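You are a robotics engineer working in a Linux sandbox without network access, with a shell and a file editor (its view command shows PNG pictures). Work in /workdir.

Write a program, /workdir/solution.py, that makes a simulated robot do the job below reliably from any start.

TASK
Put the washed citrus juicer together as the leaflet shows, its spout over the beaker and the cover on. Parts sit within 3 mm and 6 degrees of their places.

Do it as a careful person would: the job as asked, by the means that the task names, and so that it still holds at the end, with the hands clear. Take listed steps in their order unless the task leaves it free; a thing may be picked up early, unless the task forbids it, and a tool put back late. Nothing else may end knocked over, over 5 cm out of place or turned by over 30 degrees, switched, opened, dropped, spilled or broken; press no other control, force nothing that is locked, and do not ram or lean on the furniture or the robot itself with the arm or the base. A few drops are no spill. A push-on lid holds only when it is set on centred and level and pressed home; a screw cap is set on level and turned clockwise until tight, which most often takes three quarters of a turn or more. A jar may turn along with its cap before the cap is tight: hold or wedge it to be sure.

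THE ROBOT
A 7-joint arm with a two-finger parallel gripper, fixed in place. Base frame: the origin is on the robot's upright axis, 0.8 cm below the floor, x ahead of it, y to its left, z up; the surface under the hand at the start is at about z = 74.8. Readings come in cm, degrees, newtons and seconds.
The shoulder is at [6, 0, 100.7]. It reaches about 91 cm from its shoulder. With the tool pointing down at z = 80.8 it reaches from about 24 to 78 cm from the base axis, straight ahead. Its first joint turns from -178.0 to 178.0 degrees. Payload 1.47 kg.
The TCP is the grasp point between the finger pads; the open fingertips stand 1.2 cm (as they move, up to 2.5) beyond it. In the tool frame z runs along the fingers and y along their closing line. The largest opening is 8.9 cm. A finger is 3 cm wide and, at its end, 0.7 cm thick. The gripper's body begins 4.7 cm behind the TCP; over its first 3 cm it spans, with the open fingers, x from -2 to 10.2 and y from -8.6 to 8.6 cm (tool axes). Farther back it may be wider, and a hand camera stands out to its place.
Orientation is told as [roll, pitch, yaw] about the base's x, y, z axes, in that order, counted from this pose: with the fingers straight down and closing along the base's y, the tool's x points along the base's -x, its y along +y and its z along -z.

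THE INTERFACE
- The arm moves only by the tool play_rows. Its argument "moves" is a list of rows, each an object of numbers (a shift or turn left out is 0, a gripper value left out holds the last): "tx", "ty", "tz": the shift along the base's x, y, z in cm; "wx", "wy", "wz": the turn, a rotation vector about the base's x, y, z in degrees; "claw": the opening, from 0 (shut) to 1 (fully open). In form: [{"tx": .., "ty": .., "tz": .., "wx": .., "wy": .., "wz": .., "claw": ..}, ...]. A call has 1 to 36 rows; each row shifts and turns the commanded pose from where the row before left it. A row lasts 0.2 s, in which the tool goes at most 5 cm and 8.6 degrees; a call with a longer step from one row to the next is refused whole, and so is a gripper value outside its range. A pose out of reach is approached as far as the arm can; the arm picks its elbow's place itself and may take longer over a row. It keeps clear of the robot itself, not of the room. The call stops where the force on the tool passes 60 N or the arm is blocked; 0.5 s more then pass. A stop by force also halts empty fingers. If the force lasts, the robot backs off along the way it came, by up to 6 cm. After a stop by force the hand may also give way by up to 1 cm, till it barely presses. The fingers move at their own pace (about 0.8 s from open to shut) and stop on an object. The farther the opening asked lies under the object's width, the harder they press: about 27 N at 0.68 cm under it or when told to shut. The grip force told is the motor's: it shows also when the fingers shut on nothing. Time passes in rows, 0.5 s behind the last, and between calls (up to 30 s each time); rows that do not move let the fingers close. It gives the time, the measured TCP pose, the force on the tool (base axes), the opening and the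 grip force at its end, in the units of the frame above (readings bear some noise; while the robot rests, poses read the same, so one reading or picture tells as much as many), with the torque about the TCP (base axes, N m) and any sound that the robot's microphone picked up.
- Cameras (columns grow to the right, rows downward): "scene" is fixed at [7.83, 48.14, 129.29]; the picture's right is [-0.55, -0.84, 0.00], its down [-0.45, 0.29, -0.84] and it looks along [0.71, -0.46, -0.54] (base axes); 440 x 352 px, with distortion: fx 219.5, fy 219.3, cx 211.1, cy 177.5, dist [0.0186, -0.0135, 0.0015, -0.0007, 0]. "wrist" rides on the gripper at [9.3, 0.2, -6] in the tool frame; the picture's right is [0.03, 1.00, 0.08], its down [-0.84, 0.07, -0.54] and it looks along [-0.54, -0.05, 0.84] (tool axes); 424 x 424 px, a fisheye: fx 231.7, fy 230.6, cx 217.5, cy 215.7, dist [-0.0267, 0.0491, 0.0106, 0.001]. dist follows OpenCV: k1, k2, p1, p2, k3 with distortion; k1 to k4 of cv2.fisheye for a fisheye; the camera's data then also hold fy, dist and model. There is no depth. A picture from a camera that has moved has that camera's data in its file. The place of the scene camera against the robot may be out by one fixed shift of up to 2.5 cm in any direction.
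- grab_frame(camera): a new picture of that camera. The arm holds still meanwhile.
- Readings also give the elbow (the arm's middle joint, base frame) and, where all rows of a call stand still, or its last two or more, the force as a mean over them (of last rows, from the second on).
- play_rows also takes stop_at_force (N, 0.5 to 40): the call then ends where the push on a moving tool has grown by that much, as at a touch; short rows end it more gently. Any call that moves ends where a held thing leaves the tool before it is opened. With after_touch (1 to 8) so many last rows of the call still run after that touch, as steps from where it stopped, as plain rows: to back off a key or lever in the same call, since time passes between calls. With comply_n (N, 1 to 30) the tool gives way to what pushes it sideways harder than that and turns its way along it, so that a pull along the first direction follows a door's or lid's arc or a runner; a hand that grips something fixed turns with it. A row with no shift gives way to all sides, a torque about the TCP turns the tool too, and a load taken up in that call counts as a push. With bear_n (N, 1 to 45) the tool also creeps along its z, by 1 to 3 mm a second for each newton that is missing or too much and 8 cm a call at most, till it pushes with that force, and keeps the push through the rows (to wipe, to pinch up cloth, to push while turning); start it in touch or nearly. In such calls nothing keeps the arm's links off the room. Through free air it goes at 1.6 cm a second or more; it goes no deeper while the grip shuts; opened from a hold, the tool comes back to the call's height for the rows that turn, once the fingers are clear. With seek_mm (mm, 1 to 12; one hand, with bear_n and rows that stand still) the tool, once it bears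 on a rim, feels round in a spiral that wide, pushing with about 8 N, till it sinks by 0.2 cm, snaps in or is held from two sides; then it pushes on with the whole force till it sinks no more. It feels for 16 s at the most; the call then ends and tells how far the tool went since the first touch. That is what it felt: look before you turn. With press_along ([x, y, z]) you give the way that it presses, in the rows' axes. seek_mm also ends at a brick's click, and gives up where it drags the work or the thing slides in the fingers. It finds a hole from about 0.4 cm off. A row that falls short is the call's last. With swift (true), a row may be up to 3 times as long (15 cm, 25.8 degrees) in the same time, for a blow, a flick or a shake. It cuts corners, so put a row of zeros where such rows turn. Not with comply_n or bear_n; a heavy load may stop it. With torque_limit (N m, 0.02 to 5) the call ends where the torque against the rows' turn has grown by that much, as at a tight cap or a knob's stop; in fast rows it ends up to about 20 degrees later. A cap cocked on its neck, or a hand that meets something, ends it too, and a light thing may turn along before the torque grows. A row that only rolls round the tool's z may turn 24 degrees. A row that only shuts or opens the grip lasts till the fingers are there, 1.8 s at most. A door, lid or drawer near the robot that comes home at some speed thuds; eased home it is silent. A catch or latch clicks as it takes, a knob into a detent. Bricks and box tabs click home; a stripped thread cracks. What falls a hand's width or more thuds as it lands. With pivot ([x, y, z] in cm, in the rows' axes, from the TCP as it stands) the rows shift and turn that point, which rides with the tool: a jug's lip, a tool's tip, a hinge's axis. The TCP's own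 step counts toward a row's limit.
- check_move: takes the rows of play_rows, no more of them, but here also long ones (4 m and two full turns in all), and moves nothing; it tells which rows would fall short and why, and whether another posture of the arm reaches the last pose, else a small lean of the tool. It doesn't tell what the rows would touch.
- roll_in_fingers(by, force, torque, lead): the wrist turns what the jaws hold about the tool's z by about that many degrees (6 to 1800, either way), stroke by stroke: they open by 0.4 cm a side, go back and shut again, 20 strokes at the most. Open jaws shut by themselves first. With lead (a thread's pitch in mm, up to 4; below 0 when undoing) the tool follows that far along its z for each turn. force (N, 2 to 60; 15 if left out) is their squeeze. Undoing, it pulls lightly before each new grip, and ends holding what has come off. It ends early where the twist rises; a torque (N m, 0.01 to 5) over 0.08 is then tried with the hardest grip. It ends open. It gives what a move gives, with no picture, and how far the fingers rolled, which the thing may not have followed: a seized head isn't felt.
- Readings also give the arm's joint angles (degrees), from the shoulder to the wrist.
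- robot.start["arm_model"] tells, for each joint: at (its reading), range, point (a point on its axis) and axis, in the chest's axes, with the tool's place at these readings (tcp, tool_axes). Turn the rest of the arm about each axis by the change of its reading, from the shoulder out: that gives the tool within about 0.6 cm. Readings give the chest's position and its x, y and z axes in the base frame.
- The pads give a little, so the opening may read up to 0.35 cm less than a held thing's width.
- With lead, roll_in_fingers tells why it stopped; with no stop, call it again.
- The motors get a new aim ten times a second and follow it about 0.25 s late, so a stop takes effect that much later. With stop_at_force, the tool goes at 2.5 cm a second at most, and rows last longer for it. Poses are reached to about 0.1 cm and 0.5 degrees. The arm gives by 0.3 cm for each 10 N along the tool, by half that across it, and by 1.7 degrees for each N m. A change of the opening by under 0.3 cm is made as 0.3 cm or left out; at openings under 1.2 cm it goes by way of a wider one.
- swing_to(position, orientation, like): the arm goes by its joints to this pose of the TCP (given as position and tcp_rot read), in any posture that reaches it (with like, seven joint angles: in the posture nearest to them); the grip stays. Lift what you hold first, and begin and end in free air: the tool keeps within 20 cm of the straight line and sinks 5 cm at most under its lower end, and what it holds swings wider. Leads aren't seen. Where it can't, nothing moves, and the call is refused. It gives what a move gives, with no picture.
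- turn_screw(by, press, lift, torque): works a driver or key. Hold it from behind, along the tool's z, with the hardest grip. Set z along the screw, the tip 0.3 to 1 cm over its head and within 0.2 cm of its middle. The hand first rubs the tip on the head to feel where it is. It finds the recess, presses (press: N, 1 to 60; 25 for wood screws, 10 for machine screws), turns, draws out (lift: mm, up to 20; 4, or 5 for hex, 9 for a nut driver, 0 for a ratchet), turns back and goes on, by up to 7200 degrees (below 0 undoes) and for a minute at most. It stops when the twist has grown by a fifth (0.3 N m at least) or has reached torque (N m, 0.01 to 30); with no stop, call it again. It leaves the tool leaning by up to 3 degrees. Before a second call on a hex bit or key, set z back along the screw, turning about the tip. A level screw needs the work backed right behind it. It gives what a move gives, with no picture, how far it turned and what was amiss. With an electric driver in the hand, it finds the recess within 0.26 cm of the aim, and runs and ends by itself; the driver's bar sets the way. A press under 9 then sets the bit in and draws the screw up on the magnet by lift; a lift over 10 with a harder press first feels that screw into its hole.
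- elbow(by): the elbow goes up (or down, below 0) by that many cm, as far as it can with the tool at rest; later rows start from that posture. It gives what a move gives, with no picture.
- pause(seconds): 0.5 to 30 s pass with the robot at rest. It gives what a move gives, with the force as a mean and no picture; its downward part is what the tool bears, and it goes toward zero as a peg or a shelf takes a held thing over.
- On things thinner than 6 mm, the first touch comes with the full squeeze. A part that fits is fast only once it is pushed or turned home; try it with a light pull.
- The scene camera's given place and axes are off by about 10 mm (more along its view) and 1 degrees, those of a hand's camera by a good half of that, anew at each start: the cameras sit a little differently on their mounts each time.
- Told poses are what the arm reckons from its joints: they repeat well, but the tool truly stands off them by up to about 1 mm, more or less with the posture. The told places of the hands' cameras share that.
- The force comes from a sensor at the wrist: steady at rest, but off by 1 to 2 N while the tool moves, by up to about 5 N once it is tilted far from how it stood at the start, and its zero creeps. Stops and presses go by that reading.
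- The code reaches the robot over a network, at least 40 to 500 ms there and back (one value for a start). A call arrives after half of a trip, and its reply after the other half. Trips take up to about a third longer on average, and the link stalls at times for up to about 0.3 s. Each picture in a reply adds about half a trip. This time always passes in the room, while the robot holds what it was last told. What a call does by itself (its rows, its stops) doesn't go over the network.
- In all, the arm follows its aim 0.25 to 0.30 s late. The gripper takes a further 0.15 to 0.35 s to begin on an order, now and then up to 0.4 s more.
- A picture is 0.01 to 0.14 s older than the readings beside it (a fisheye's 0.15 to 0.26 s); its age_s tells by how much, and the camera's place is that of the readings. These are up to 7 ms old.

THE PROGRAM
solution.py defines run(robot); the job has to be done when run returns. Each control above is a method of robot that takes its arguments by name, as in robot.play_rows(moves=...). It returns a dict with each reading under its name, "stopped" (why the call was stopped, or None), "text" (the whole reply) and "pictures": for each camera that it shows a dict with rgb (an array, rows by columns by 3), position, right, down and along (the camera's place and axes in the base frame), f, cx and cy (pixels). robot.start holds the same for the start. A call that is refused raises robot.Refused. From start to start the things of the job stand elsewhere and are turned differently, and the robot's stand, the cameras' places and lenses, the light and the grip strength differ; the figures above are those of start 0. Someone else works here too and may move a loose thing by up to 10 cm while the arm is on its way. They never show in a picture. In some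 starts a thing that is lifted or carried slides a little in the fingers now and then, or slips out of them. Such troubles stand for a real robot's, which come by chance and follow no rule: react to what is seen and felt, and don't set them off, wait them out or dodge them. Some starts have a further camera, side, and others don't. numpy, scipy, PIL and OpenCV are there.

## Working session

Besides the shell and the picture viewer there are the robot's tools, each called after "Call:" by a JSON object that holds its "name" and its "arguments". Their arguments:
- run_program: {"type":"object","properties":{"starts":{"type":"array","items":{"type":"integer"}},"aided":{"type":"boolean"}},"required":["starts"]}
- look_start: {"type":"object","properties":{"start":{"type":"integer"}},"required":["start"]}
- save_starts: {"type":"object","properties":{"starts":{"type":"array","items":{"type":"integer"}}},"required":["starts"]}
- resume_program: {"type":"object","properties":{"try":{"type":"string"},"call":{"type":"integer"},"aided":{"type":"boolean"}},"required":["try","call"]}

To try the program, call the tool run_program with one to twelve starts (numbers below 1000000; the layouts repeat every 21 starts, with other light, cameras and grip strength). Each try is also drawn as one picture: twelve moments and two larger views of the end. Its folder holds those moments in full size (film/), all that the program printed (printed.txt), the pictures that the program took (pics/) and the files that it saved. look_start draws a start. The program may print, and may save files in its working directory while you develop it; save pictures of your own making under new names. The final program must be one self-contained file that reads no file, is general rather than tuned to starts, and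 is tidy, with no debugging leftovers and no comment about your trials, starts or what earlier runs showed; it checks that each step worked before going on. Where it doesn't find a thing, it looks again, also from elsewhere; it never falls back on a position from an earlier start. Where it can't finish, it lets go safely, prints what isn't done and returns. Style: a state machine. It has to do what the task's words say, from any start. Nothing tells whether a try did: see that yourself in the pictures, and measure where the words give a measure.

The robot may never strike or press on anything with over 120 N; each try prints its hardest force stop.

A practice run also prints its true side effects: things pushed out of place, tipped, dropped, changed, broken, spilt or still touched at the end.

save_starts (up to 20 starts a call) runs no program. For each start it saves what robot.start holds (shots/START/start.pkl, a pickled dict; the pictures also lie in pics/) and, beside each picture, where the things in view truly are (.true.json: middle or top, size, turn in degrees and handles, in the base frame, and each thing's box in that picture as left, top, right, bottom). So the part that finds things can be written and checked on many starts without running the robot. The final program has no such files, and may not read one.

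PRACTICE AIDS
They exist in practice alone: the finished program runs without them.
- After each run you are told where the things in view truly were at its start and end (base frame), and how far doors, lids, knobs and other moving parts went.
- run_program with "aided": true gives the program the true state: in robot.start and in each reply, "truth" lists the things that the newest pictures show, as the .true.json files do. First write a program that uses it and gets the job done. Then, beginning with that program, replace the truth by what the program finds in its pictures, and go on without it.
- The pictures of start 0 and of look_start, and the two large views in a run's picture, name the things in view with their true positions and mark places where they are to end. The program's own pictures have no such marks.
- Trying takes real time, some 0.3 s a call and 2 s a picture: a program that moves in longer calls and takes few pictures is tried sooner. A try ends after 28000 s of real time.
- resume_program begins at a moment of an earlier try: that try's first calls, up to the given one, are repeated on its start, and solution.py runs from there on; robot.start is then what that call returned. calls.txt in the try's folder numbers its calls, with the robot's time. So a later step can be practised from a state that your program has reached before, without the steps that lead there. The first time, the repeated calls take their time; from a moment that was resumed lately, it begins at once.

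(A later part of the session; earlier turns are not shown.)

```bash
cd /workdir && ls . src tools runs && wc -l src/*.py tools/*.py && cat src/a_geometry.py src/b_shapes.py
```

```text
.:
pics
runs
shots
solution.py
src
start0
tools
v

runs:
002_start1
003_start0
004_start0
005_start0
006_start0
007_start0
008_start3
009_start3
010_start3
011_start3

src:
a_geometry.py
b_shapes.py
c_vision.py

tools:
base.py
crop.py
e1.py
g1.py
g2.py
g3.py
geo.py
kin.py
leaf.py
lib.py
mont.py
mv.py
show.py
sol.py
survey.py
t1.py
   96 src/a_geometry.py
  203 src/b_shapes.py
  295 src/c_vision.py
   44 tools/base.py
   23 tools/crop.py
   32 tools/e1.py
   15 tools/g1.py
   11 tools/g2.py
   10 tools/g3.py
  120 tools/geo.py
   25 tools/kin.py
   15 tools/leaf.py
   32 tools/lib.py
   11 tools/mont.py
   52 tools/mv.py
   13 tools/show.py
  592 tools/sol.py
    8 tools/survey.py
   16 tools/t1.py
 1613 total
"""Puts the citrus juicer together in the order of its leaflet.

The hand camera is calibrated on the motor and the fingers, and every part is found by fitting
the outline of its shape to the pictures.  A state machine (class Job) then takes each part
through: look, grasp, carry, seat by touch, let go, check.

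Lengths are in cm, angles in degrees, forces in N; poses are 4 x 4 matrices in the base frame.
"""
from dataclasses import dataclass
from functools import cached_property, lru_cache
from itertools import product

import cv2
import numpy as np
from numpy.linalg import inv, norm
from scipy.ndimage import gaussian_filter1d, maximum_filter
from scipy.spatial import ConvexHull
from scipy.spatial.transform import Rotation

# ---------------------------------------------------------------------------------------------
# Geometry
# ---------------------------------------------------------------------------------------------

X, Y, Z = np.eye(3)


def shift(x=0.0, y=0.0, z=0.0):
    pose = np.eye(4)
    pose[:3, 3] = x, y, z
    return pose


def turn(rotation_vector):
    pose = np.eye(4)
    pose[:3, :3] = Rotation.from_rotvec(rotation_vector, degrees=True).as_matrix()
    return pose


def motion(six):
    """The pose made of a shift (first three numbers) and a rotation vector (last three)."""
    return shift(*six[:3]) @ turn(six[3:6])


def rotation_vector(pose):
    return Rotation.from_matrix(pose[:3, :3]).as_rotvec(degrees=True)


def origin(pose):
    return pose[:3, 3].copy()


def transform(pose, points):
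    return np.asarray(points) @ pose[:3, :3].T + pose[:3, 3]


def about(point, change):
    """A change of pose along the base's axes, made about a point."""
    return shift(*point) @ change @ shift(*-np.asarray(point))


def wrap(angle, period=360.0):
    return (angle + period / 2) % period - period / 2


def bearing(vector):
    return np.degrees(np.arctan2(vector[1], vector[0]))


def direction(angle):
    return np.array([np.cos(np.radians(angle)), np.sin(np.radians(angle)), 0.0])


def unit(vectors):
    return vectors / (norm(vectors, axis=-1, keepdims=True) + 1e-12)


def yaw(pose):
    """The heading of a pose's x axis, read from its y axis so that it holds at any pitch."""
    return wrap(bearing(pose[:3, 1]) - 90)


def lean(pose):
    return np.degrees(np.arccos(np.clip(pose[2, 2], -1, 1)))


def tool_axes(heading, tilt=0.0):
    """Fingers down, the camera's side toward `heading` and raised by `tilt`."""
    return turn(Z * (heading + 180)) @ turn(Y * (tilt + 180))


def span(reach, step):
    """Evenly spaced values from -reach to reach, with zero among them."""
    count = int(round(reach / step))
    return np.arange(-count, count + 1) * step


# ---------------------------------------------------------------------------------------------
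# Shapes, at nominal size: origin in the middle of the foot, z up, tongue and spout toward -y
# ---------------------------------------------------------------------------------------------

DARK, LIGHT, ORANGE, HOLE, EITHER, EDGY, BUSY = ("dark", "light", "orange", "hole", "either",
                                                 "edgy", "busy")


def lathe(*profile, sides=48):
    """The corners of a body turned from (radius, height) pairs; one of them lies toward y."""
    angle = np.pi / 2 + np.arange(sides) * 2 * np.pi / sides
    return np.vstack([np.c_[r * np.cos(angle), r * np.sin(angle), np.full(sides, z)]
                      for r, z in profile])


def box(xs, ys, zs):
    return np.array(list(product(xs, ys, zs)), float)


class Solid:
    """A convex piece of a thing, or a flat mark on its upper side.

    The tone tells how it stands out from what lies around it; with none it only hides things.
    """

    def __init__(self, corners, tone=None):
        self.corners, self.tone = corners, tone
        self.flat = np.ptp(corners[:, 2]) < 1e-6

    @cached_property
    def faces(self):
        return np.unique(ConvexHull(self.corners).equations.round(4), axis=0)

    def distance(self, points):
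        return (points @ self.faces[:, :3].T + self.faces[:, 3]).max(axis=1)

    def entry(self, eye, points, margin=0.0):
        """Where the rays from the eye (0) through the points (1) enter; infinite if they miss."""
        rate = (points - eye) @ self.faces[:, :3].T + 1e-9
        at = (margin - self.faces[:, :3] @ eye - self.faces[:, 3]) / rate
        enter = np.where(rate < 0, at, 0).max(axis=1)
        return np.where(enter < np.where(rate > 0, at, np.inf).min(axis=1), enter, np.inf)

    def silhouette(self, eye, spacing=0.013):
        """Points on the outline, `spacing` radians apart, and the outward normals there."""
        rays = self.corners - eye
        ahead = unit(rays.mean(axis=0))
        if (unit(rays) @ ahead).min() < 0.2 or (self.flat and ahead[2] > -0.2):
            return np.empty((0, 3)), np.empty((0, 3))
        right = unit(np.cross(ahead, [0.3, 0.5, 0.81]))
        flat = np.c_[rays @ right, rays @ np.cross(ahead, right)] / (rays @ ahead)[:, None]
        start = ConvexHull(flat).vertices
        end = np.roll(start, -1)
        length = norm(flat[end] - flat[start], axis=1)
        run = np.r_[0, np.cumsum(length)]
        at = np.arange(spacing / 2, run[-1], spacing)
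        side = np.searchsorted(run, at) - 1
        along = (self.corners[end] - self.corners[start])[side]
        points = self.corners[start[side]] + along * ((at - run[side]) / length[side])[:, None]
        return points, unit(np.cross(along, points - eye))


@dataclass
class Shape:
    solids: list
    period: float = 0.0     # the turn after which it looks the same; 0 for a round thing
    rings: tuple = ()       # for the wide search: a tone, then (height, inner, outer radius)s

    @cached_property
    def corners(self):
        return np.vstack([solid.corners for solid in self.solids])

    @cached_property
    def height(self):
        return self.corners[:, 2].max()

    @cached_property
    def radius(self):
        return norm(self.corners[:, :2], axis=1).max()


SHAFT_FLATS = 0.95          # the width of the shaft's hexagonal tip

SHAPES = {
    "motor": Shape([Solid(lathe((6.8, 0), (6.8, 0.85)), DARK),
                    Solid(lathe((6.65, 0.85), (5.9, 8.75))),
                    Solid(lathe((6.05, 8.75), (6.05, 9.75)), DARK),
                    Solid(lathe((5.3, 9.75), (5.3, 10.45)), DARK),
                    Solid(lathe((0.45, 10.45), (0.45, 11.2), sides=6)),
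                    Solid(box((-4.32, 4.32), (-15.42, -6.9), (0, 1.25)), DARK),
                    Solid(box((-4.25, 4.25), (-6.9, -5), (0, 0.65)), DARK)],
                   360, (DARK, (8.75, 5.0, 7.1), (9.75, 5.0, 7.1))),
    "drip pan": Shape([Solid(box((-3.82, 3.82), (-3.82, 3.82), (0.03, 1.65)), DARK)],
                      90, (DARK, (0, 3.3, 5.8), (1.7, 3.3, 5.8))),
    "drip grid": Shape([Solid(box((-3.47, 3.47), (-3.3, 3.3), (0, 1.25)))]
                       + [Solid(box((3.22 * s, 3.47 * s), (-1.1, 1.1), (1.25, 2.63)))
                          for s in (-1, 1)]
                       + [Solid(box((-3.17, 3.17), (y - 0.11, y + 0.11), (1.3,)), DARK)
                          for y in np.linspace(-2.4, 2.4, 6)]
                       + [Solid(box((-3.47, 3.47), (-3.25, 3.25), (1.3,)), EITHER)],
                       180, (BUSY, (1.3, 1.8, 5.8))),
    "juice beaker": Shape([Solid(lathe((2.25, 0), (2.63, 5.85)), EITHER),
                           Solid(lathe((2.5, 5.87)), DARK)],
                          0, (EDGY, (5.85, 2.55, 3.5))),
    "drive shaft": Shape([Solid(lathe((0.84, 0), (0.84, 4.7), (0.55, 4.95), sides=24), DARK),
                          Solid(lathe((0.51, 4.95), (0.51, 6.6), (0.38, 6.77), sides=12), DARK)],
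                         0, (DARK, (0.3, 0.3, 1.5), (1.7, 0.3, 1.5), (3.1, 0.3, 1.5),
                             (4.5, 0.3, 1.5), (6.5, 0, 1.2))),
    "juice bowl": Shape([Solid(lathe((6.15, 0.75), (6.15, 4.9)), LIGHT),
                         Solid(lathe((4.85, 0), (4.85, 0.75), sides=24)),
                         Solid(np.vstack([box((-0.75, 0.75), (-6,), (1.0, 1.9)),
                                          box((-0.75, 0.75), (-10,), (0.1, 1.0))]), LIGHT),
                         Solid(lathe((0.97, 2.5), sides=24), DARK)],
                        360, (LIGHT, (0.75, 5.6, 6.8), (4.9, 5.6, 6.8))),
    "pulp strainer": Shape([Solid(lathe((5.68, 0), (5.7, 1.78)), ORANGE),
                            Solid(lathe((1.34, 0.25), sides=24), HOLE)],
                           0, (ORANGE, (0, 5.0, 6.5), (1.8, 5.0, 6.5))),
    "small reamer": Shape([Solid(lathe((1.79, 0), (1.79, 1.0), sides=36), LIGHT),
                           Solid(lathe((1.48, 1.0), (1.18, 2.0), (0.7, 2.85), (0.05, 3.37),
                                       sides=18), LIGHT)],
                          0, (LIGHT, (0, 1.2, 2.4), (1.0, 1.2, 2.4), (2.9, 0, 1.4))),
    "large reamer": Shape([Solid(lathe((2.73, 0), (2.73, 0.85), (2.3, 2.2), (1.7, 3.4),
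                                       (0.85, 4.4), (0.05, 4.88), sides=32), ORANGE)],
                          0, (ORANGE, (0, 2.1, 3.4), (0.85, 2.1, 3.4), (3.4, 1.0, 2.4))),
    "dust cover": Shape([Solid(lathe((1.15, 6.5), (1.15, 8.0), sides=24), DARK),
                         Solid(lathe((6.05, 0.8), (6.05, 3.0), (3.2, 6.45)), EITHER),
                         Solid(lathe((6.72, 0), (6.72, 0.8)), EITHER)],
                        0, (DARK, (6.5, 0.6, 1.8), (8.0, 0.6, 1.8))),
}

FULL_OPENING = 8.9


def fingertip(opening):
    """How far the fingertips stand beyond the TCP; they swing on links of 5.5 cm."""
    return np.sqrt(5.5 ** 2 - (opening / 2 - 0.9) ** 2) - 3.0


@lru_cache(maxsize=None)
def hand_shape(opening):
    """The fingers, their links and the gripper's body, in the tool frame."""
    inner, tip = opening / 2, fingertip(opening)
    solids = [Solid(box((-2.1, 2.1), (-5.6, 5.6), (-14, -4.2)))]
    for s in (-1, 1):
        pad, back = s * inner, s * (inner + 0.72)
        solids += [Solid(np.vstack([box((-1.42, 1.42), (pad,), (tip - 3.6, tip - 0.15)),
                                    box((-1.58, 1.58), (pad + s * 0.22, back),
                                        (tip - 3.6, tip - 0.05))]), DARK),
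                   Solid(box((-1.6, 1.6), (pad + s * 0.4, pad + s * 0.95), (tip - 5, tip - 1.5))),
                   Solid(np.vstack([box((-1.6, 1.6), (pad, pad + s * 1.7), (tip - 3.8,)),
                                    box((-1.6, 1.6), (pad - s * 0.5, pad + s * 4.5), (tip - 6.2,)),
                                    box((-1.6, 1.6), (s * 1.5, pad + s * 4.5), (-7,))]))]
    return Shape(solids)


@lru_cache(maxsize=None)
def hand_points(opening):
    """Points on the lower and outer side of the hand, with its camera and wrist."""
    inner, tip = opening / 2, fingertip(opening)
    edge = [(0, 0), (0.75, 0), (0.95, 1.6), (1.0, 2.8), (1.7, 3.9), (2.3, 4.4), (3, 5),
            (3.6, 5.6), (4.2, 6.2), (4.2, 7.5)]
    fingers = [(x, s * (inner + out), tip - up)
               for x in span(1.6, 0.8) for s in (-1, 1) for out, up in edge]
    return np.vstack([fingers, box(span(2, 1), span(5, 1), (-4.7,)),
                      box((-3, 3), span(5, 1), (-8,)), box((-3.8, 3.8), span(4, 1), (-11,)),
                      box(9.5 + span(2, 1), span(3, 1), (-4.7,)), box((12.5,), span(3, 1), (-8,)),
                      lathe((4.5, -15), (5, -20), (6, -26), sides=12)])


@dataclass(eq=False)
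class Thing:
    shape: Shape
    pose: np.ndarray
    scale: float = 1.0

    @property
    def frame(self):
        """From the shape's nominal measures to the base frame."""
        return self.pose @ np.diag([self.scale] * 3 + [1.0])

    @property
    def corners(self):
        return transform(self.frame, self.shape.corners)

    @property
    def middle(self):
        return transform(self.frame, Z * self.shape.height / 2)

    @property
    def size(self):
        """The radius of a ball about the middle that holds the thing."""
        return self.scale * np.hypot(self.shape.radius, self.shape.height / 2)

    def at(self, pose):
        return Thing(self.shape, pose, self.scale)

    def distance(self, points):
        """How far the nearest of the points is from the thing, up to 3 cm."""
        near = transform(inv(self.frame), points[norm(points - self.middle, axis=1) < self.size + 3])
        return min(solid.distance(near).min(initial=3.0)
                   for solid in self.shape.solids if not solid.flat)
```

```bash
cd /workdir && cat src/c_vision.py
```

```text
# ---------------------------------------------------------------------------------------------
# Vision
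# ---------------------------------------------------------------------------------------------

def sample(image, pixels, outside=0.0):
    """The image's values at a two-dimensional array of pixel positions."""
    return cv2.remap(image, pixels.astype(np.float32), None, cv2.INTER_LINEAR,
                     borderMode=cv2.BORDER_CONSTANT, borderValue=outside)


class View:
    """A picture with its camera; `hand` is the gripper that the camera rides on, if any."""

    def __init__(self, picture, hand=None, mount=np.zeros(6)):
        self.rgb, self.hand = np.asarray(picture["rgb"], np.float32), hand
        self.focus = np.array([picture["f"], picture.get("fy", picture["f"])])
        self.centre = np.array([picture["cx"], picture["cy"]])
        self.fisheye = picture.get("model") == "fisheye"
        self.distortion = np.r_[picture.get("dist", ()), np.zeros(5)][:5]
        left, _, right = np.linalg.svd(np.c_[picture["right"], picture["down"], picture["along"]])
        self.told = shift(*picture["position"])
        self.told[:3, :3] = left @ right
        self.set_mount(mount)

    def set_mount(self, mount):
        """Corrects the told place of a hand camera by a motion in the tool frame."""
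        self.pose = self.told
        if self.hand:
            self.pose = self.hand.pose @ motion(mount) @ inv(self.hand.pose) @ self.told
        self.eye = origin(self.pose)

    def project(self, points):
        x, y, z = np.moveaxis((points - self.eye) @ self.pose[:3, :3], -1, 0)
        k, radius = self.distortion, np.hypot(x, y) + 1e-9
        if self.fisheye:
            angle = np.arctan2(radius, z)
            spread = angle * np.polyval([k[3], k[2], k[1], k[0], 1], np.minimum(angle, 1.4) ** 2)
        else:
            slope = radius / np.maximum(z, 0.1 * radius)
            spread = slope * np.polyval([k[4], k[1], k[0], 1], np.minimum(slope, 1.4) ** 2)
        return np.stack([x, y], -1) * (spread / radius)[..., None] * self.focus + self.centre

    @cached_property
    def usable(self):
        """1 where the picture shows the room or the hand, 0 at its border and black corners."""
        rows, columns = np.indices(self.rgb.shape[:2])
        off_axis = norm((np.stack([columns, rows], -1) - self.centre) / self.focus, axis=-1)
        return np.pad((off_axis < (1.06 if self.fisheye else 2))[4:-4, 4:-4], 4).astype(np.float32)

    @cached_property
    def beside_hand(self):
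        """As `usable`, and 0 on the hand too."""
        mask = self.usable.copy()
        for solid in self.hand.shape.solids if self.hand else ():
            rim = solid.silhouette(transform(inv(self.hand.pose), self.eye))[0]
            if len(rim):
                cv2.fillPoly(mask, [self.project(transform(self.hand.pose, rim)).astype(np.int32)], 0)
        return cv2.erode(mask, np.ones((7, 7)))

    @cached_property
    def light(self):
        return self.rgb.mean(axis=2) + 20

    @cached_property
    def orange(self):
        return self.rgb[..., 0] - self.rgb[..., 2]

    def channel(self, tone):
        """An image in which things of that tone are higher than what surrounds them."""
        image = self.orange if tone in (ORANGE, HOLE) else self.light
        return -image if tone in (DARK, HOLE) else image

    def relative(self, tone, blur):
        """As `channel`, but blurred and free of the exposure."""
        if tone in (EDGY, BUSY):
            edges = np.hypot(*np.gradient(self.relative(LIGHT, 0.7)))
            return 0.4 * cv2.GaussianBlur(np.log(edges + 0.02), (0, 0), 3 if tone == BUSY else blur)
        light = cv2.GaussianBlur(self.light, (0, 0), blur)
        if tone in (ORANGE, HOLE):
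            return 0.5 * cv2.GaussianBlur(self.channel(tone), (0, 0), blur) / light
        return -np.log(light) if tone == DARK else np.log(light)


@dataclass
class Outline:
    """The visible outline of a thing in one view; points and normals in the shape's frame."""
    points: np.ndarray
    normals: np.ndarray
    tones: np.ndarray
    share: float            # how much of the whole outline this is


def outline(thing, view, others=(), aloft=False):
    """Leaves out what is hidden, and edges in front of the same tone.

    A light thing is sure to be lighter than its surroundings only on the tray, not `aloft`.
    """
    frame = thing.frame
    eye = transform(inv(frame), view.eye)
    pieces = [(solid, *solid.silhouette(eye)) for solid in thing.shape.solids if solid.tone]
    points, normals = (np.vstack([piece[i] for piece in pieces]) for i in (1, 2))
    counts = [len(piece[1]) for piece in pieces]
    owner = np.repeat([id(piece[0]) for piece in pieces], counts)
    tones = np.repeat([piece[0].tone for piece in pieces], counts)
    mark = np.repeat([piece[0].flat for piece in pieces], counts)
    beside = points + normals * 0.011 * norm(points - eye, axis=1, keepdims=True)
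    keep = np.ones(len(points), bool)
    for solid in thing.shape.solids:
        if not solid.flat:
            hidden = (solid.entry(eye, points, -0.03) < 0.99) & ~(mark & (solid.distance(points) < 0))
            merged = (tones == solid.tone) & np.isfinite(solid.entry(eye, beside))
            keep &= ~(hidden | merged) | (owner == id(solid))
    whole = max(keep.sum(), 1)
    if keep.any():
        keep &= sample(view.usable, view.project(transform(frame, points))[None])[0] > 0.99
    sight = unit(thing.middle - view.eye)
    in_line = [other for other in others
               if norm(np.cross(other.middle - view.eye, sight)) < other.size + 2 * thing.size]
    for other in in_line + ([view.hand] if view.hand and thing is not view.hand else []):
        into = inv(other.frame) @ frame
        for solid in other.shape.solids:
            if not solid.flat:
                entry = solid.entry(transform(into, eye), transform(into, points[keep]), 0.12)
                keep[keep] = (entry > 1) & (np.isinf(entry) | (tones[keep] != solid.tone))
    if aloft:
        tones = np.where(tones == LIGHT, EITHER, tones)
    return Outline(points[keep], normals[keep], tones[keep], keep.sum() / whole)


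class Edges:
    """The edges of a view that lie within `window` pixels of an outline."""

    def __init__(self, thing, view, line, window):
        self.view, self.points = view, line.points
        pixels = view.project(transform(thing.frame, line.points))
        self.normals = unit(view.project(transform(thing.frame, line.points + 0.02 * line.normals))
                            - pixels)
        steps = span(window + 1, 0.25)
        across = pixels[:, None] + self.normals[:, None] * steps[:, None]
        along = (self.normals[:, ::-1] * [1, -1])[:, None]
        slope = np.zeros(across.shape[:2])
        for tone in set(line.tones):
            rows, image = line.tones == tone, view.channel(tone)
            profile = np.mean([sample(image, (across + k * along)[rows]) for k in span(1.5, 0.75)], 0)
            fall = -4 * gaussian_filter1d(profile, 2.4, axis=1, order=1, mode="nearest")
            slope[rows] = abs(fall) if tone == EITHER else fall
        best = (slope * np.exp(-0.5 * (steps / window) ** 2))[:, 3:-3].argmax(axis=1) + 3
        before, peak, after = (slope[np.arange(len(best)), best + k] for k in (-1, 0, 1))
        bend = np.minimum(before - 2 * peak + after, -1e-6)
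        self.offsets = steps[best] + np.clip((before - after) / (8 * bend), -1, 1)
        self.pixels = pixels + self.normals * self.offsets[:, None]
        contrast = peak / sample(view.light, self.pixels[None], 255)[0]
        self.strength = np.clip((contrast - 0.012) / 0.035, 0, 1)

    def misfit(self, frame):
        return ((self.view.project(transform(frame, self.points)) - self.pixels) * self.normals).sum(1)


def find_edges(thing, views, window, others=(), aloft=False):
    lines = [(view, outline(thing, view, others, aloft)) for view in views]
    return [Edges(thing, view, line, window) for view, line in lines if len(line.points) > 5]


def support(thing, views, others=(), aloft=False):
    """How well the pictures bear out that the thing is there, from 0 to 1."""
    found = find_edges(thing, views, 3, others, aloft)
    agreeing = sum((edges.strength * np.exp(-(edges.offsets / 1.5) ** 4)).sum() for edges in found)
    return agreeing / (sum(len(edges.points) for edges in found) + 10)


def refine(values, spread, measure, windows):
    """Robust Gauss-Newton steps on values expected within `spread` of zero; 0 holds one fixed.

    measure(values, window) gives the edges' strengths and a function for their misfit.
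    """
    free = np.flatnonzero(spread)
    prior = np.diag(1 / np.asarray(spread, float)[free] ** 2)
    for window in windows:
        strength, misfit = measure(values, window)
        if len(strength) < 10:
            break
        error = misfit(values)
        slopes = np.array([misfit(values + 1e-3 * np.eye(len(values))[i]) - error for i in free]) / 1e-3
        weighted = slopes * strength / (1 + (error / (0.3 * window)) ** 2)
        values[free] -= np.linalg.solve(weighted @ slopes.T + prior,
                                        weighted @ error + prior @ values[free])
    return values


def fit(thing, views, spread, others=(), aloft=False, axes=None, windows=(5, 3, 2, 2)):
    """Moves the thing onto its edges, by about `spread` (shifts, turns) along and about `axes`."""
    axes = shift(*origin(thing.pose)) if axes is None else axes

    def moved(values):
        return thing.at(axes @ motion(values) @ inv(axes) @ thing.pose)

    def measure(values, window):
        found = find_edges(moved(values), views, window, others, aloft)
        return (np.concatenate([[]] + [edges.strength for edges in found]),
                lambda trial: np.concatenate([edges.misfit(moved(trial).frame) for edges in found]))

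    return moved(refine(np.zeros(6), spread, measure, windows))


def calibrate(motor, views, mount, windows):
    """Fits the motor's pose and size and the camera's mount, with the fingers as a gauge."""
    def changed(values):
        for view in views:
            view.set_mount(values[:6])
        return Thing(motor.shape, motor.pose @ motion(values[6:12]), motor.scale + values[12])

    def measure(values, window):
        found = find_edges(changed(values), views, window)
        fingers = [edges for view in views for edges in find_edges(view.hand, [view], window)]

        def misfit(trial):
            frame = changed(trial).frame
            return np.concatenate([edges.misfit(frame) for edges in found]
                                  + [edges.misfit(edges.view.hand.pose) for edges in fingers])
        return np.concatenate([[]] + [edges.strength for edges in found + fingers]), misfit

    spread = [0.6] * 6 + [2, 2, 2, 0, 0, 10, 0.05]
    values = refine(np.r_[mount, np.zeros(7)], spread, measure, windows)
    return changed(values), values[:6]


def scan(thing, views, poses, shifts, step, others=(), aloft=False):
    """The best match among the given poses, each tried with all the shifts (`step` apart)."""
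    images, best, best_score = {}, thing, -np.inf
    for pose in poses:
        trial, total, count = thing.at(pose), np.zeros(len(shifts)), 10
        for view in views:
            line = outline(trial, view, others, aloft)
            thin = slice(None, None, 1 + len(line.points) // 120)
            points, tones = transform(trial.frame, line.points[thin]), line.tones[thin]
            gap = max(1.0, 0.6 * step * view.focus[0] / norm(thing.middle - view.eye))
            out = gap * unit(view.project(points + 0.02 * line.normals[thin] @ pose[:3, :3].T)
                             - view.project(points))
            for tone in set(tones):
                if (view, tone) not in images:
                    images[view, tone] = view.relative(tone, 0.6 * gap)
                rows, image = tones == tone, images[view, tone]
                pixels = view.project(points[rows] + shifts[:, None])
                drop = np.nan_to_num(sample(image, pixels - out[rows], np.nan)
                                     - sample(image, pixels + out[rows], np.nan))
                total += np.tanh((abs(drop) - 0.04 if tone == EITHER else drop) / 0.25).sum(axis=1)
            count += len(points)
        if total.max() / count > best_score:
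            best, best_score = thing.at(shift(*shifts[total.argmax()]) @ pose), total.max() / count
    return best


def ring_peaks(rings, scale, views, floor, middle, reach, cell, count, allowed):
    """The likeliest places, within `reach` of `middle`, of a thing that shows these rings."""
    tone, *slices = rings
    slices = np.array(slices) * scale
    border = int(slices[:, 2].max() / cell) + 2
    steps = span(reach + border * cell, cell)
    plane = np.stack(np.meshgrid(middle[0] + steps, middle[1] + steps, [floor], indexing="ij"), -1)[:, :, 0]

    def shifted(array, offset=(0, 0)):
        i, j = border + np.round(np.asarray(offset[:2]) / cell).astype(int)
        return array[i:i + len(steps) - 2 * border, j:j + len(steps) - 2 * border]

    places = shifted(plane)
    total, weight = np.zeros(places.shape[:2]), np.full(places.shape[:2], 8.0)
    for view in views:
        image = np.where(view.beside_hand > 0, view.relative(tone, 0.8), np.float32("nan"))
        maps = [sample(image, view.project(plane + Z * z), np.nan) for z in slices[:, 0]]
        height = view.eye[2] - floor
        for way in map(direction, np.arange(0, 360, 22.5)):
            ahead = ((places - view.eye) @ way).astype(np.float32)
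            shadows = [(ahead + np.float32((inner + outer) / 2)) * np.float32(height / (height - z))
                       for z, inner, outer in slices]
            longest = np.max(shadows, axis=0)
            for (_, inner, outer), level, shadow in zip(slices, maps, shadows):
                drop = shifted(level, way * inner) - shifted(level, way * outer)
                on_outline = (shadow > longest - 0.4) & np.isfinite(drop)
                total += np.where(on_outline, np.tanh(drop / 0.35), 0)
                weight += on_outline
    score = np.where(allowed(places), total / weight, 0)
    peaks = (score == maximum_filter(score, int(3 / cell))) & (score > 0.08)
    return places[peaks][np.argsort(-score[peaks])[:count]]


def home_in(thing, views, reach, step, others=(), turns=None, rise=0.1):
    """Scans about a thing's rough place, at all `turns` about its upright, and fits it."""
    period = thing.shape.period
    if turns is None:
        turns = np.arange(0, period or 1, 7.5)
    poses = [about(origin(thing.pose), turn(Z * angle)) @ thing.pose for angle in turns]
    thing = scan(thing, views, poses, box(span(reach, step), span(reach, step), [0]), step, others)
    return fit(thing, views, [1, 1, rise, 0, 0, 10 if len(turns) > 1 else 0], others)
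```

```bash
cd /workdir && cat tools/lib.py tools/kin.py tools/mv.py tools/base.py tools/e1.py tools/t1.py
```

```text
import sys,pickle,json,glob,time
sys.path.insert(0,'/workdir/tools')
src=''.join(open(f).read() for f in sorted(glob.glob('/workdir/src/[a-z]_*.py')))
open('/workdir/tools/sol.py','w').write(src.rstrip()+'\n')
from sol import *
np.set_printoptions(suppress=True,precision=2,linewidth=200)
def tcp(pos,rot):
    T=shift(*pos);T[:3,:3]=Rotation.from_euler('xyz',rot,degrees=True).as_matrix()@np.diag([-1.,1,-1]);return T
def true_thing(t,s):
    n=t['name'].replace('juicer ','');sh=SHAPES[n]
    T=shift(t['centre'][0],t['centre'][1],t['foot_top_z'][0])@turn(Z*t['yaw'])@shift(0,s*{'motor':4.3,'juice bowl':1.92}.get(n,0))
    return Thing(sh,T,s)
def mkview(e,mount=np.zeros(6)):
    return View(e['pic'],Thing(hand_shape(round(e['grip'],2)),tcp(e['pos'],e['rot'])) if e['cam']=='wrist' else None,mount)
def load(n): return pickle.load(open(glob.glob(f'/workdir/runs/{n}*/log.pkl')[0],'rb'))
def overlay(v,things,sc=1.5,others=(),aloft=False,text='',g=.7,crop=None,N=None):
    im=(255*(v.rgb[:,:,::-1]/255.)**g).astype(np.uint8)
    o=np.zeros(2);size=(int(im.shape[1]*sc),int(im.shape[0]*sc))
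    if crop is not None:
        uv=v.project(crop.corners);lo=np.maximum(uv.min(0),0);hi=np.minimum(uv.max(0),424);w=max((hi-lo).max()*1.25,40);o=(lo+hi)/2-w/2;sc=N/w;size=(N,N)
    im=cv2.warpAffine(im,np.array([[sc,0,-o[0]*sc],[0,sc,-o[1]*sc]]),size,flags=cv2.INTER_CUBIC)
    for t in things:
        for e in find_edges(t,[v],3,[x for x in others if x is not t],aloft):
            for p,w,off in zip((v.project(transform(t.frame,e.points))-o)*sc,e.strength,e.offsets):
                cv2.circle(im,(int(round(p[0])),int(round(p[1]))),1 if sc>1.2 else 0,(0,255,0) if w>.5 and abs(off)<1.3 else (0,0,255),-1)
    if v.hand: im=im[::-1,::-1].copy()
    cv2.putText(im,text,(4,16),0,.5,(0,255,255),1);return im
def sheet(ims,nc,fn='/workdir/v/a.png'):
    ims=list(ims);h=max(i.shape[0] for i in ims);w=max(i.shape[1] for i in ims)
    ims=[cv2.copyMakeBorder(i,0,h-i.shape[0],0,w-i.shape[1],0) for i in ims]
    while len(ims)%nc: ims.append(ims[0]*0)
    cv2.imwrite(fn,np.vstack([np.hstack(ims[i:i+nc]) for i in range(0,len(ims),nc)]))
class Kin:
    def __init__(s,start):
        m=start['arm_model']; C=np.array(start['chest axes']).T; o=np.array(start['chest position'])
        s.q0=np.array(m['at']); s.lo,s.hi=np.array(m['range']).T
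        s.pt=np.array(m['point'])@C.T+o; ax=np.array(m['axis'])@C.T; s.ax=ax/np.linalg.norm(ax,axis=1)[:,None]
        s.p0=np.array(start['position']); s.R0=rot_of(start['tcp_rot'])
    def fk(s,q):
        Rs=Rot.from_rotvec(s.ax*np.radians(q-s.q0)[:,None]).as_matrix()
        R=np.eye(3);t=np.zeros(3);P=np.zeros((7,3));A=np.zeros((7,3))
        for i in range(7):
            P[i]=R@s.pt[i]+t;A[i]=R@s.ax[i];R=R@Rs[i];t=P[i]-R@s.pt[i]
        return R@s.p0+t,R@s.R0,P,A
    def ik(s,p,R,j3=0.):
        az=np.degrees(np.arctan2(p[1],p[0]-6)); yaw=np.degrees(np.arctan2(R[1,0],R[0,0]))
        q=np.array([az-j3*.6,25,j3,95,0,70,wrap(az-yaw)]);fr=[0,1,3,4,5,6]
        for it in range(40):
            pp,RR,P,A=s.fk(q)
            e=np.r_[p-pp,30*Rot.from_matrix(R@RR.T).as_rotvec()]
            if np.linalg.norm(e)<0.02: q[6]=wrap(q[6]); return q
            J=np.vstack([np.cross(A,pp-P).T,30*A.T])[:,fr]
            d=np.degrees(np.linalg.solve(J.T@J+np.eye(6)*.5,J.T@e)); q[fr]+=d*min(1,25/np.abs(d).max())
        return None
def tool(head,tilt=0.):
    """head: heading of the tool's x (camera side); tilt>0 raises the camera"""
    return Rz(head+180)@Ry(tilt)@R0
np.set_printoptions(suppress=True,precision=2,linewidth=200)
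def tip(w): return 1.2+np.sqrt(5.5**2-(w/2-.9)**2)-4.204
class Arm:
    def __init__(s,robot):
        s.r=robot; s.last=robot.start; s.sync(); s.log=[]; s.K=Kin(robot.start)
        s.truth={}; s.upd(s.last)
    def upd(s,r):
        if 'position' in r: s.last=r
        for x in r.get('truth') or []: s.truth[x['name']]=x
        return r
    @property
    def m(s): return np.array(s.last['position'],float)
    @property
    def F(s): return np.array(s.last['contact_force'],float)
    def sync(s):
        s.p=np.array(s.last['position'],float); s.R=rot_of(s.last['tcp_rot'])
    def st(s,tag=''):
        r=s.last;print(tag,'t',r['time'],r['position'],r['tcp_rot'],'F',r['contact_force'],'T',r['torque'],'w',r['grip_width'],r['gripper_force'],(r['stopped'] or '')[:60],{k:v for k,v in r.items() if k not in s.r.start and 'joints allow' not in k and 'stop' not in k} or '')
    def go(s,p=None,R=None,claw=None,step=4.5,ang=8.,n=None,**kw):
        if R is None: R=s.R
        if p is None: p=s.p
        p=np.array(p,float)
        d=p-s.p; w=Rot.from_matrix(R@s.R.T).as_rotvec(degrees=True)
        n=n or max(1,int(np.ceil(max(np.linalg.norm(d)/step,np.linalg.norm(w)/ang))))
        rows=[dict(tx=d[0]/n,ty=d[1]/n,tz=d[2]/n,wx=w[0]/n,wy=w[1]/n,wz=w[2]/n) for _ in range(n)]
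        if claw is not None: rows[0]['claw']=claw
        for i in range(0,len(rows),36):
            r=s.upd(s.r.play_rows(moves=[{k:round(float(v),5) for k,v in x.items()} for x in rows[i:i+36]],**kw))
            if r['stopped'] or 'out of reach' in r['text']: break
        if r['stopped'] or 'out of reach' in r['text'] or 'bear_n' in kw or 'comply_n' in kw:
            s.sync()
            if not kw: s.st('UNEXPECTED')
        else: s.p,s.R=p,R
        return r
    def dz(s,z,**k): return s.go(s.p+[0,0,z],**k)
    def grip(s,w): return s.go(claw=min(1,max(0,w/8.9)))
    def swing(s,p,R,like=True):
        p=np.array(p,float);kw={}
        if like:
            for j3 in (0,30,-30,60,-60):
                q=s.K.ik(p,R,j3)
                if q is not None and abs(q[6])<170: kw=dict(like=[float(x) for x in q]);break
        r=s.upd(s.r.swing_to(position=[float(x) for x in p],orientation=[float(x) for x in rpy_of(R)],**kw)); s.p,s.R=p,R
        if r['stopped']: s.sync();s.st('SWING')
        return r
    def pic(s,tag,cam='wrist'):
        r=s.upd(s.r.grab_frame(camera=cam))
        s.log.append(dict(tag=tag,cam=cam,pic=r['pictures'][cam],pos=s.last['position'],rot=s.last['tcp_rot'],grip=s.last['grip_width'],truth=dict(s.truth)))
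        return Cam(r['pictures'][cam])
    def tr(s,n):
        t=s.truth[n];print('   truth',n,t['centre'],t['yaw'],t['tilt'],t['foot_top_z'])
    def save(s): pickle.dump(s.log,open('log.pkl','wb'))
import numpy as np, cv2, pickle, json, time
from scipy.spatial.transform import Rotation as Rot
R0=np.diag([-1.,1.,-1.])
def rot_of(rpy): return Rot.from_euler('xyz',rpy,degrees=True).as_matrix()@R0
def rpy_of(R): return Rot.from_matrix(R@R0).as_euler('xyz',degrees=True)
def Rz(a): return Rot.from_euler('z',a,degrees=True).as_matrix()
def Ry(a): return Rot.from_euler('y',a,degrees=True).as_matrix()
def Rx(a): return Rot.from_euler('x',a,degrees=True).as_matrix()
def wrap(a,p=360.): return (a+p/2)%p-p/2
class Cam:
    def __init__(s,p):
        s.rgb=p.get('rgb'); s.o=np.array(p['position'],float)
        R=np.array([p['right'],p['down'],p['along']],float)
        u,_,vt=np.linalg.svd(R); s.R=u@vt
        s.f=np.array([p['f'],p.get('fy',p['f'])]); s.c=np.array([p['cx'],p['cy']])
        s.d=np.array(p.get('dist',[0]*5),float); s.fish=p.get('model')=='fisheye'
    def proj(s,P):
        q=(np.asarray(P,float)-s.o)@s.R.T
        if s.fish:
            r=np.hypot(q[...,0],q[...,1])+1e-12; t=np.arctan2(r,q[...,2]); t2=t*t;d=s.d
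            td=t*(1+t2*(d[0]+t2*(d[1]+t2*(d[2]+t2*d[3]))))
            return q[...,:2]*(td/r)[...,None]*s.f+s.c
        x=q[...,0]/q[...,2];y=q[...,1]/q[...,2];r2=x*x+y*y;k1,k2,p1,p2,k3=s.d
        k=1+r2*(k1+r2*(k2+r2*k3))
        return np.stack([x*k+2*p1*x*y+p2*(r2+2*x*x),y*k+p1*(r2+2*y*y)+2*p2*x*y],-1)*s.f+s.c
    def ray(s,uv):
        uv=np.asarray(uv,float); m=(uv-s.c)/s.f
        if s.fish:
            td=np.hypot(m[...,0],m[...,1])+1e-12;t=td.copy();d=s.d
            for _ in range(12):
                t2=t*t
                t=t-(t*(1+t2*(d[0]+t2*(d[1]+t2*(d[2]+t2*d[3]))))-td)/(1+t2*(3*d[0]+t2*(5*d[1]+t2*(7*d[2]+9*t2*d[3]))))
            q=np.concatenate([m*(np.sin(t)/td)[...,None],np.cos(t)[...,None]],-1)
        else:
            n=cv2.undistortPoints(m.reshape(-1,1,2),np.eye(3),s.d).reshape(m.shape)
            q=np.concatenate([n,np.ones_like(n[...,:1])],-1);q/=np.linalg.norm(q,axis=-1,keepdims=True)
        return q@s.R
    def onz(s,uv,z):
        r=s.ray(uv); return s.o+r*((z-s.o[2])/r[...,2])[...,None]
def triang(cams,uvs):
    A=np.zeros((3,3));b=np.zeros(3)
    for c,uv in zip(cams,uvs):
        r=c.ray(uv);M=np.eye(3)-np.outer(r,r);A+=M;b+=M@c.o
    return np.linalg.solve(A,b)
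def run(robot):
  a=Arm(robot)
  try:
    T=dict(a.truth)
    m=T['juicer motor'];s=m['size'][1]/22.2;Rm=Rz(m['yaw']);M=np.array(m['centre'])+Rm[:,1]*4.3*s;M[2]=m['foot_top_z'][0]
    S=M-Rm[:,1]*11.17*s
    # name,width,tip height,head(obj),offset(obj),open,target,hover z, sym
    for n,w,zt,head,off,op,tg,z0,hd in (
        ('drip pan',7.7*s,0.7,-180,(0,0),8.9,S,1.5,-90),
        ('drip grid',7.0*s,1.75*s,90,(0,0),8.9,S,2.6,-90),
        ('juice beaker',5.2*s,3.8*s,180,(0,0),7.5,S,3.8,-90),
        ('drive shaft',.95*s,5.3*s,90,(0,0),3,M,11.5,-90+120),
        ('juice bowl',.3,2.9*s,-90,(6.0*s,0),2.5,M,11.5,-90),
        ('pulp strainer',.3,1.0*s,180,(0,-5.55*s),2.,M,15.2,90),
        ('small reamer',3.6*s,.25,-90,(0,0),5,M,17.2,30),
        ('large reamer',5.5*s,.25,-124,(0,0),7,M,18.2,-34),
        ('dust cover',2.3*s,6.75*s,-125,(0,0),5,M,15.5,60)):
        t=T[n];Ro=Rz(t['yaw']);c=np.array(t['centre']);c[2]=t['foot_top_z'][0]
        if 'bowl' in n: c+=Ro[:,1]*1.95*s
        tl=15 if 'cover' in n else 0
        R=tool(t['yaw']+head,tl);g=np.array([*off,zt])-tool(head,tl)[:,2]*tip(w);p=c+Ro@g
        a.swing([p[0],p[1],103],R)
        a.go(p+[0,0,6],claw=op/8.9);a.pic(n+' pre');a.go(p,step=.5,stop_at_force=5);a.st(n);a.grip(w-.7);a.st('grip')
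        a.dz(5);a.pic(n+' held');a.tr(n)
        a.dz(19)
        R2=tool(m['yaw']+hd,tl);g2=R2@R.T@Ro@g
        a.swing(tg+g2+[0,0,24],R2);a.go(tg+g2+[0,0,z0*s+6]);a.go(tg+g2+[0,0,z0*s],step=.5,stop_at_force=5);a.st('hover');a.pic(n+' hover');a.tr(n)
        a.dz(-5,step=.14,stop_at_force=5);a.st('touch');print('   base at',(a.m[2]-g2[2]-M[2])/s,'target',tg)
        a.pic(n+' touch');a.tr(n)
        a.grip(min(op,w+1.5));a.dz(8,step=1);a.pic(n+' done');a.tr(n)
        a.go([a.p[0],a.p[1],103])
  finally: a.save()
from lib import *
for s in list(range(20))+list(range(21,41)):
    d=pickle.load(open(f'shots/{s}/start.pkl','rb'))
    T={t['name']:t for c in d['pictures'] for t in json.load(open(f'shots/{s}/pics/000_{c}.true.json'))['things']}
    m=T['juicer motor'];tm=true_thing(m,m['size'][1]/22.2)
    out=[];t0=time.time()
    for cam in ('scene','wrist'):
        v=mkview(dict(pic=d['pictures'][cam],cam=cam,pos=d['position'],rot=d['tcp_rot'],grip=d['grip_width']))
        def allowed(p): r=norm(p[...,:2]-[6,0],axis=-1);return (r>28)&(r<80)&(p[...,0]>10)
        P=ring_peaks(SHAPES['motor'].rings,1.03,[v],74.3,(30,0),75,.7,4,allowed)
        res=[]
        for p in P:
            t=home_in(Thing(SHAPES['motor'],shift(*p),1.03),[v],1.5,.5,turns=np.arange(0,360,15),rise=2)
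            res.append((round(float(support(t,[v])),2),round(float(norm((origin(t.pose)-origin(tm.pose))[:2])),1),round(wrap(yaw(t.pose)-yaw(tm.pose)))))
        out.append(sorted(res,reverse=True)[:2])
    print(s,*out,round(time.time()-t0,1))
```

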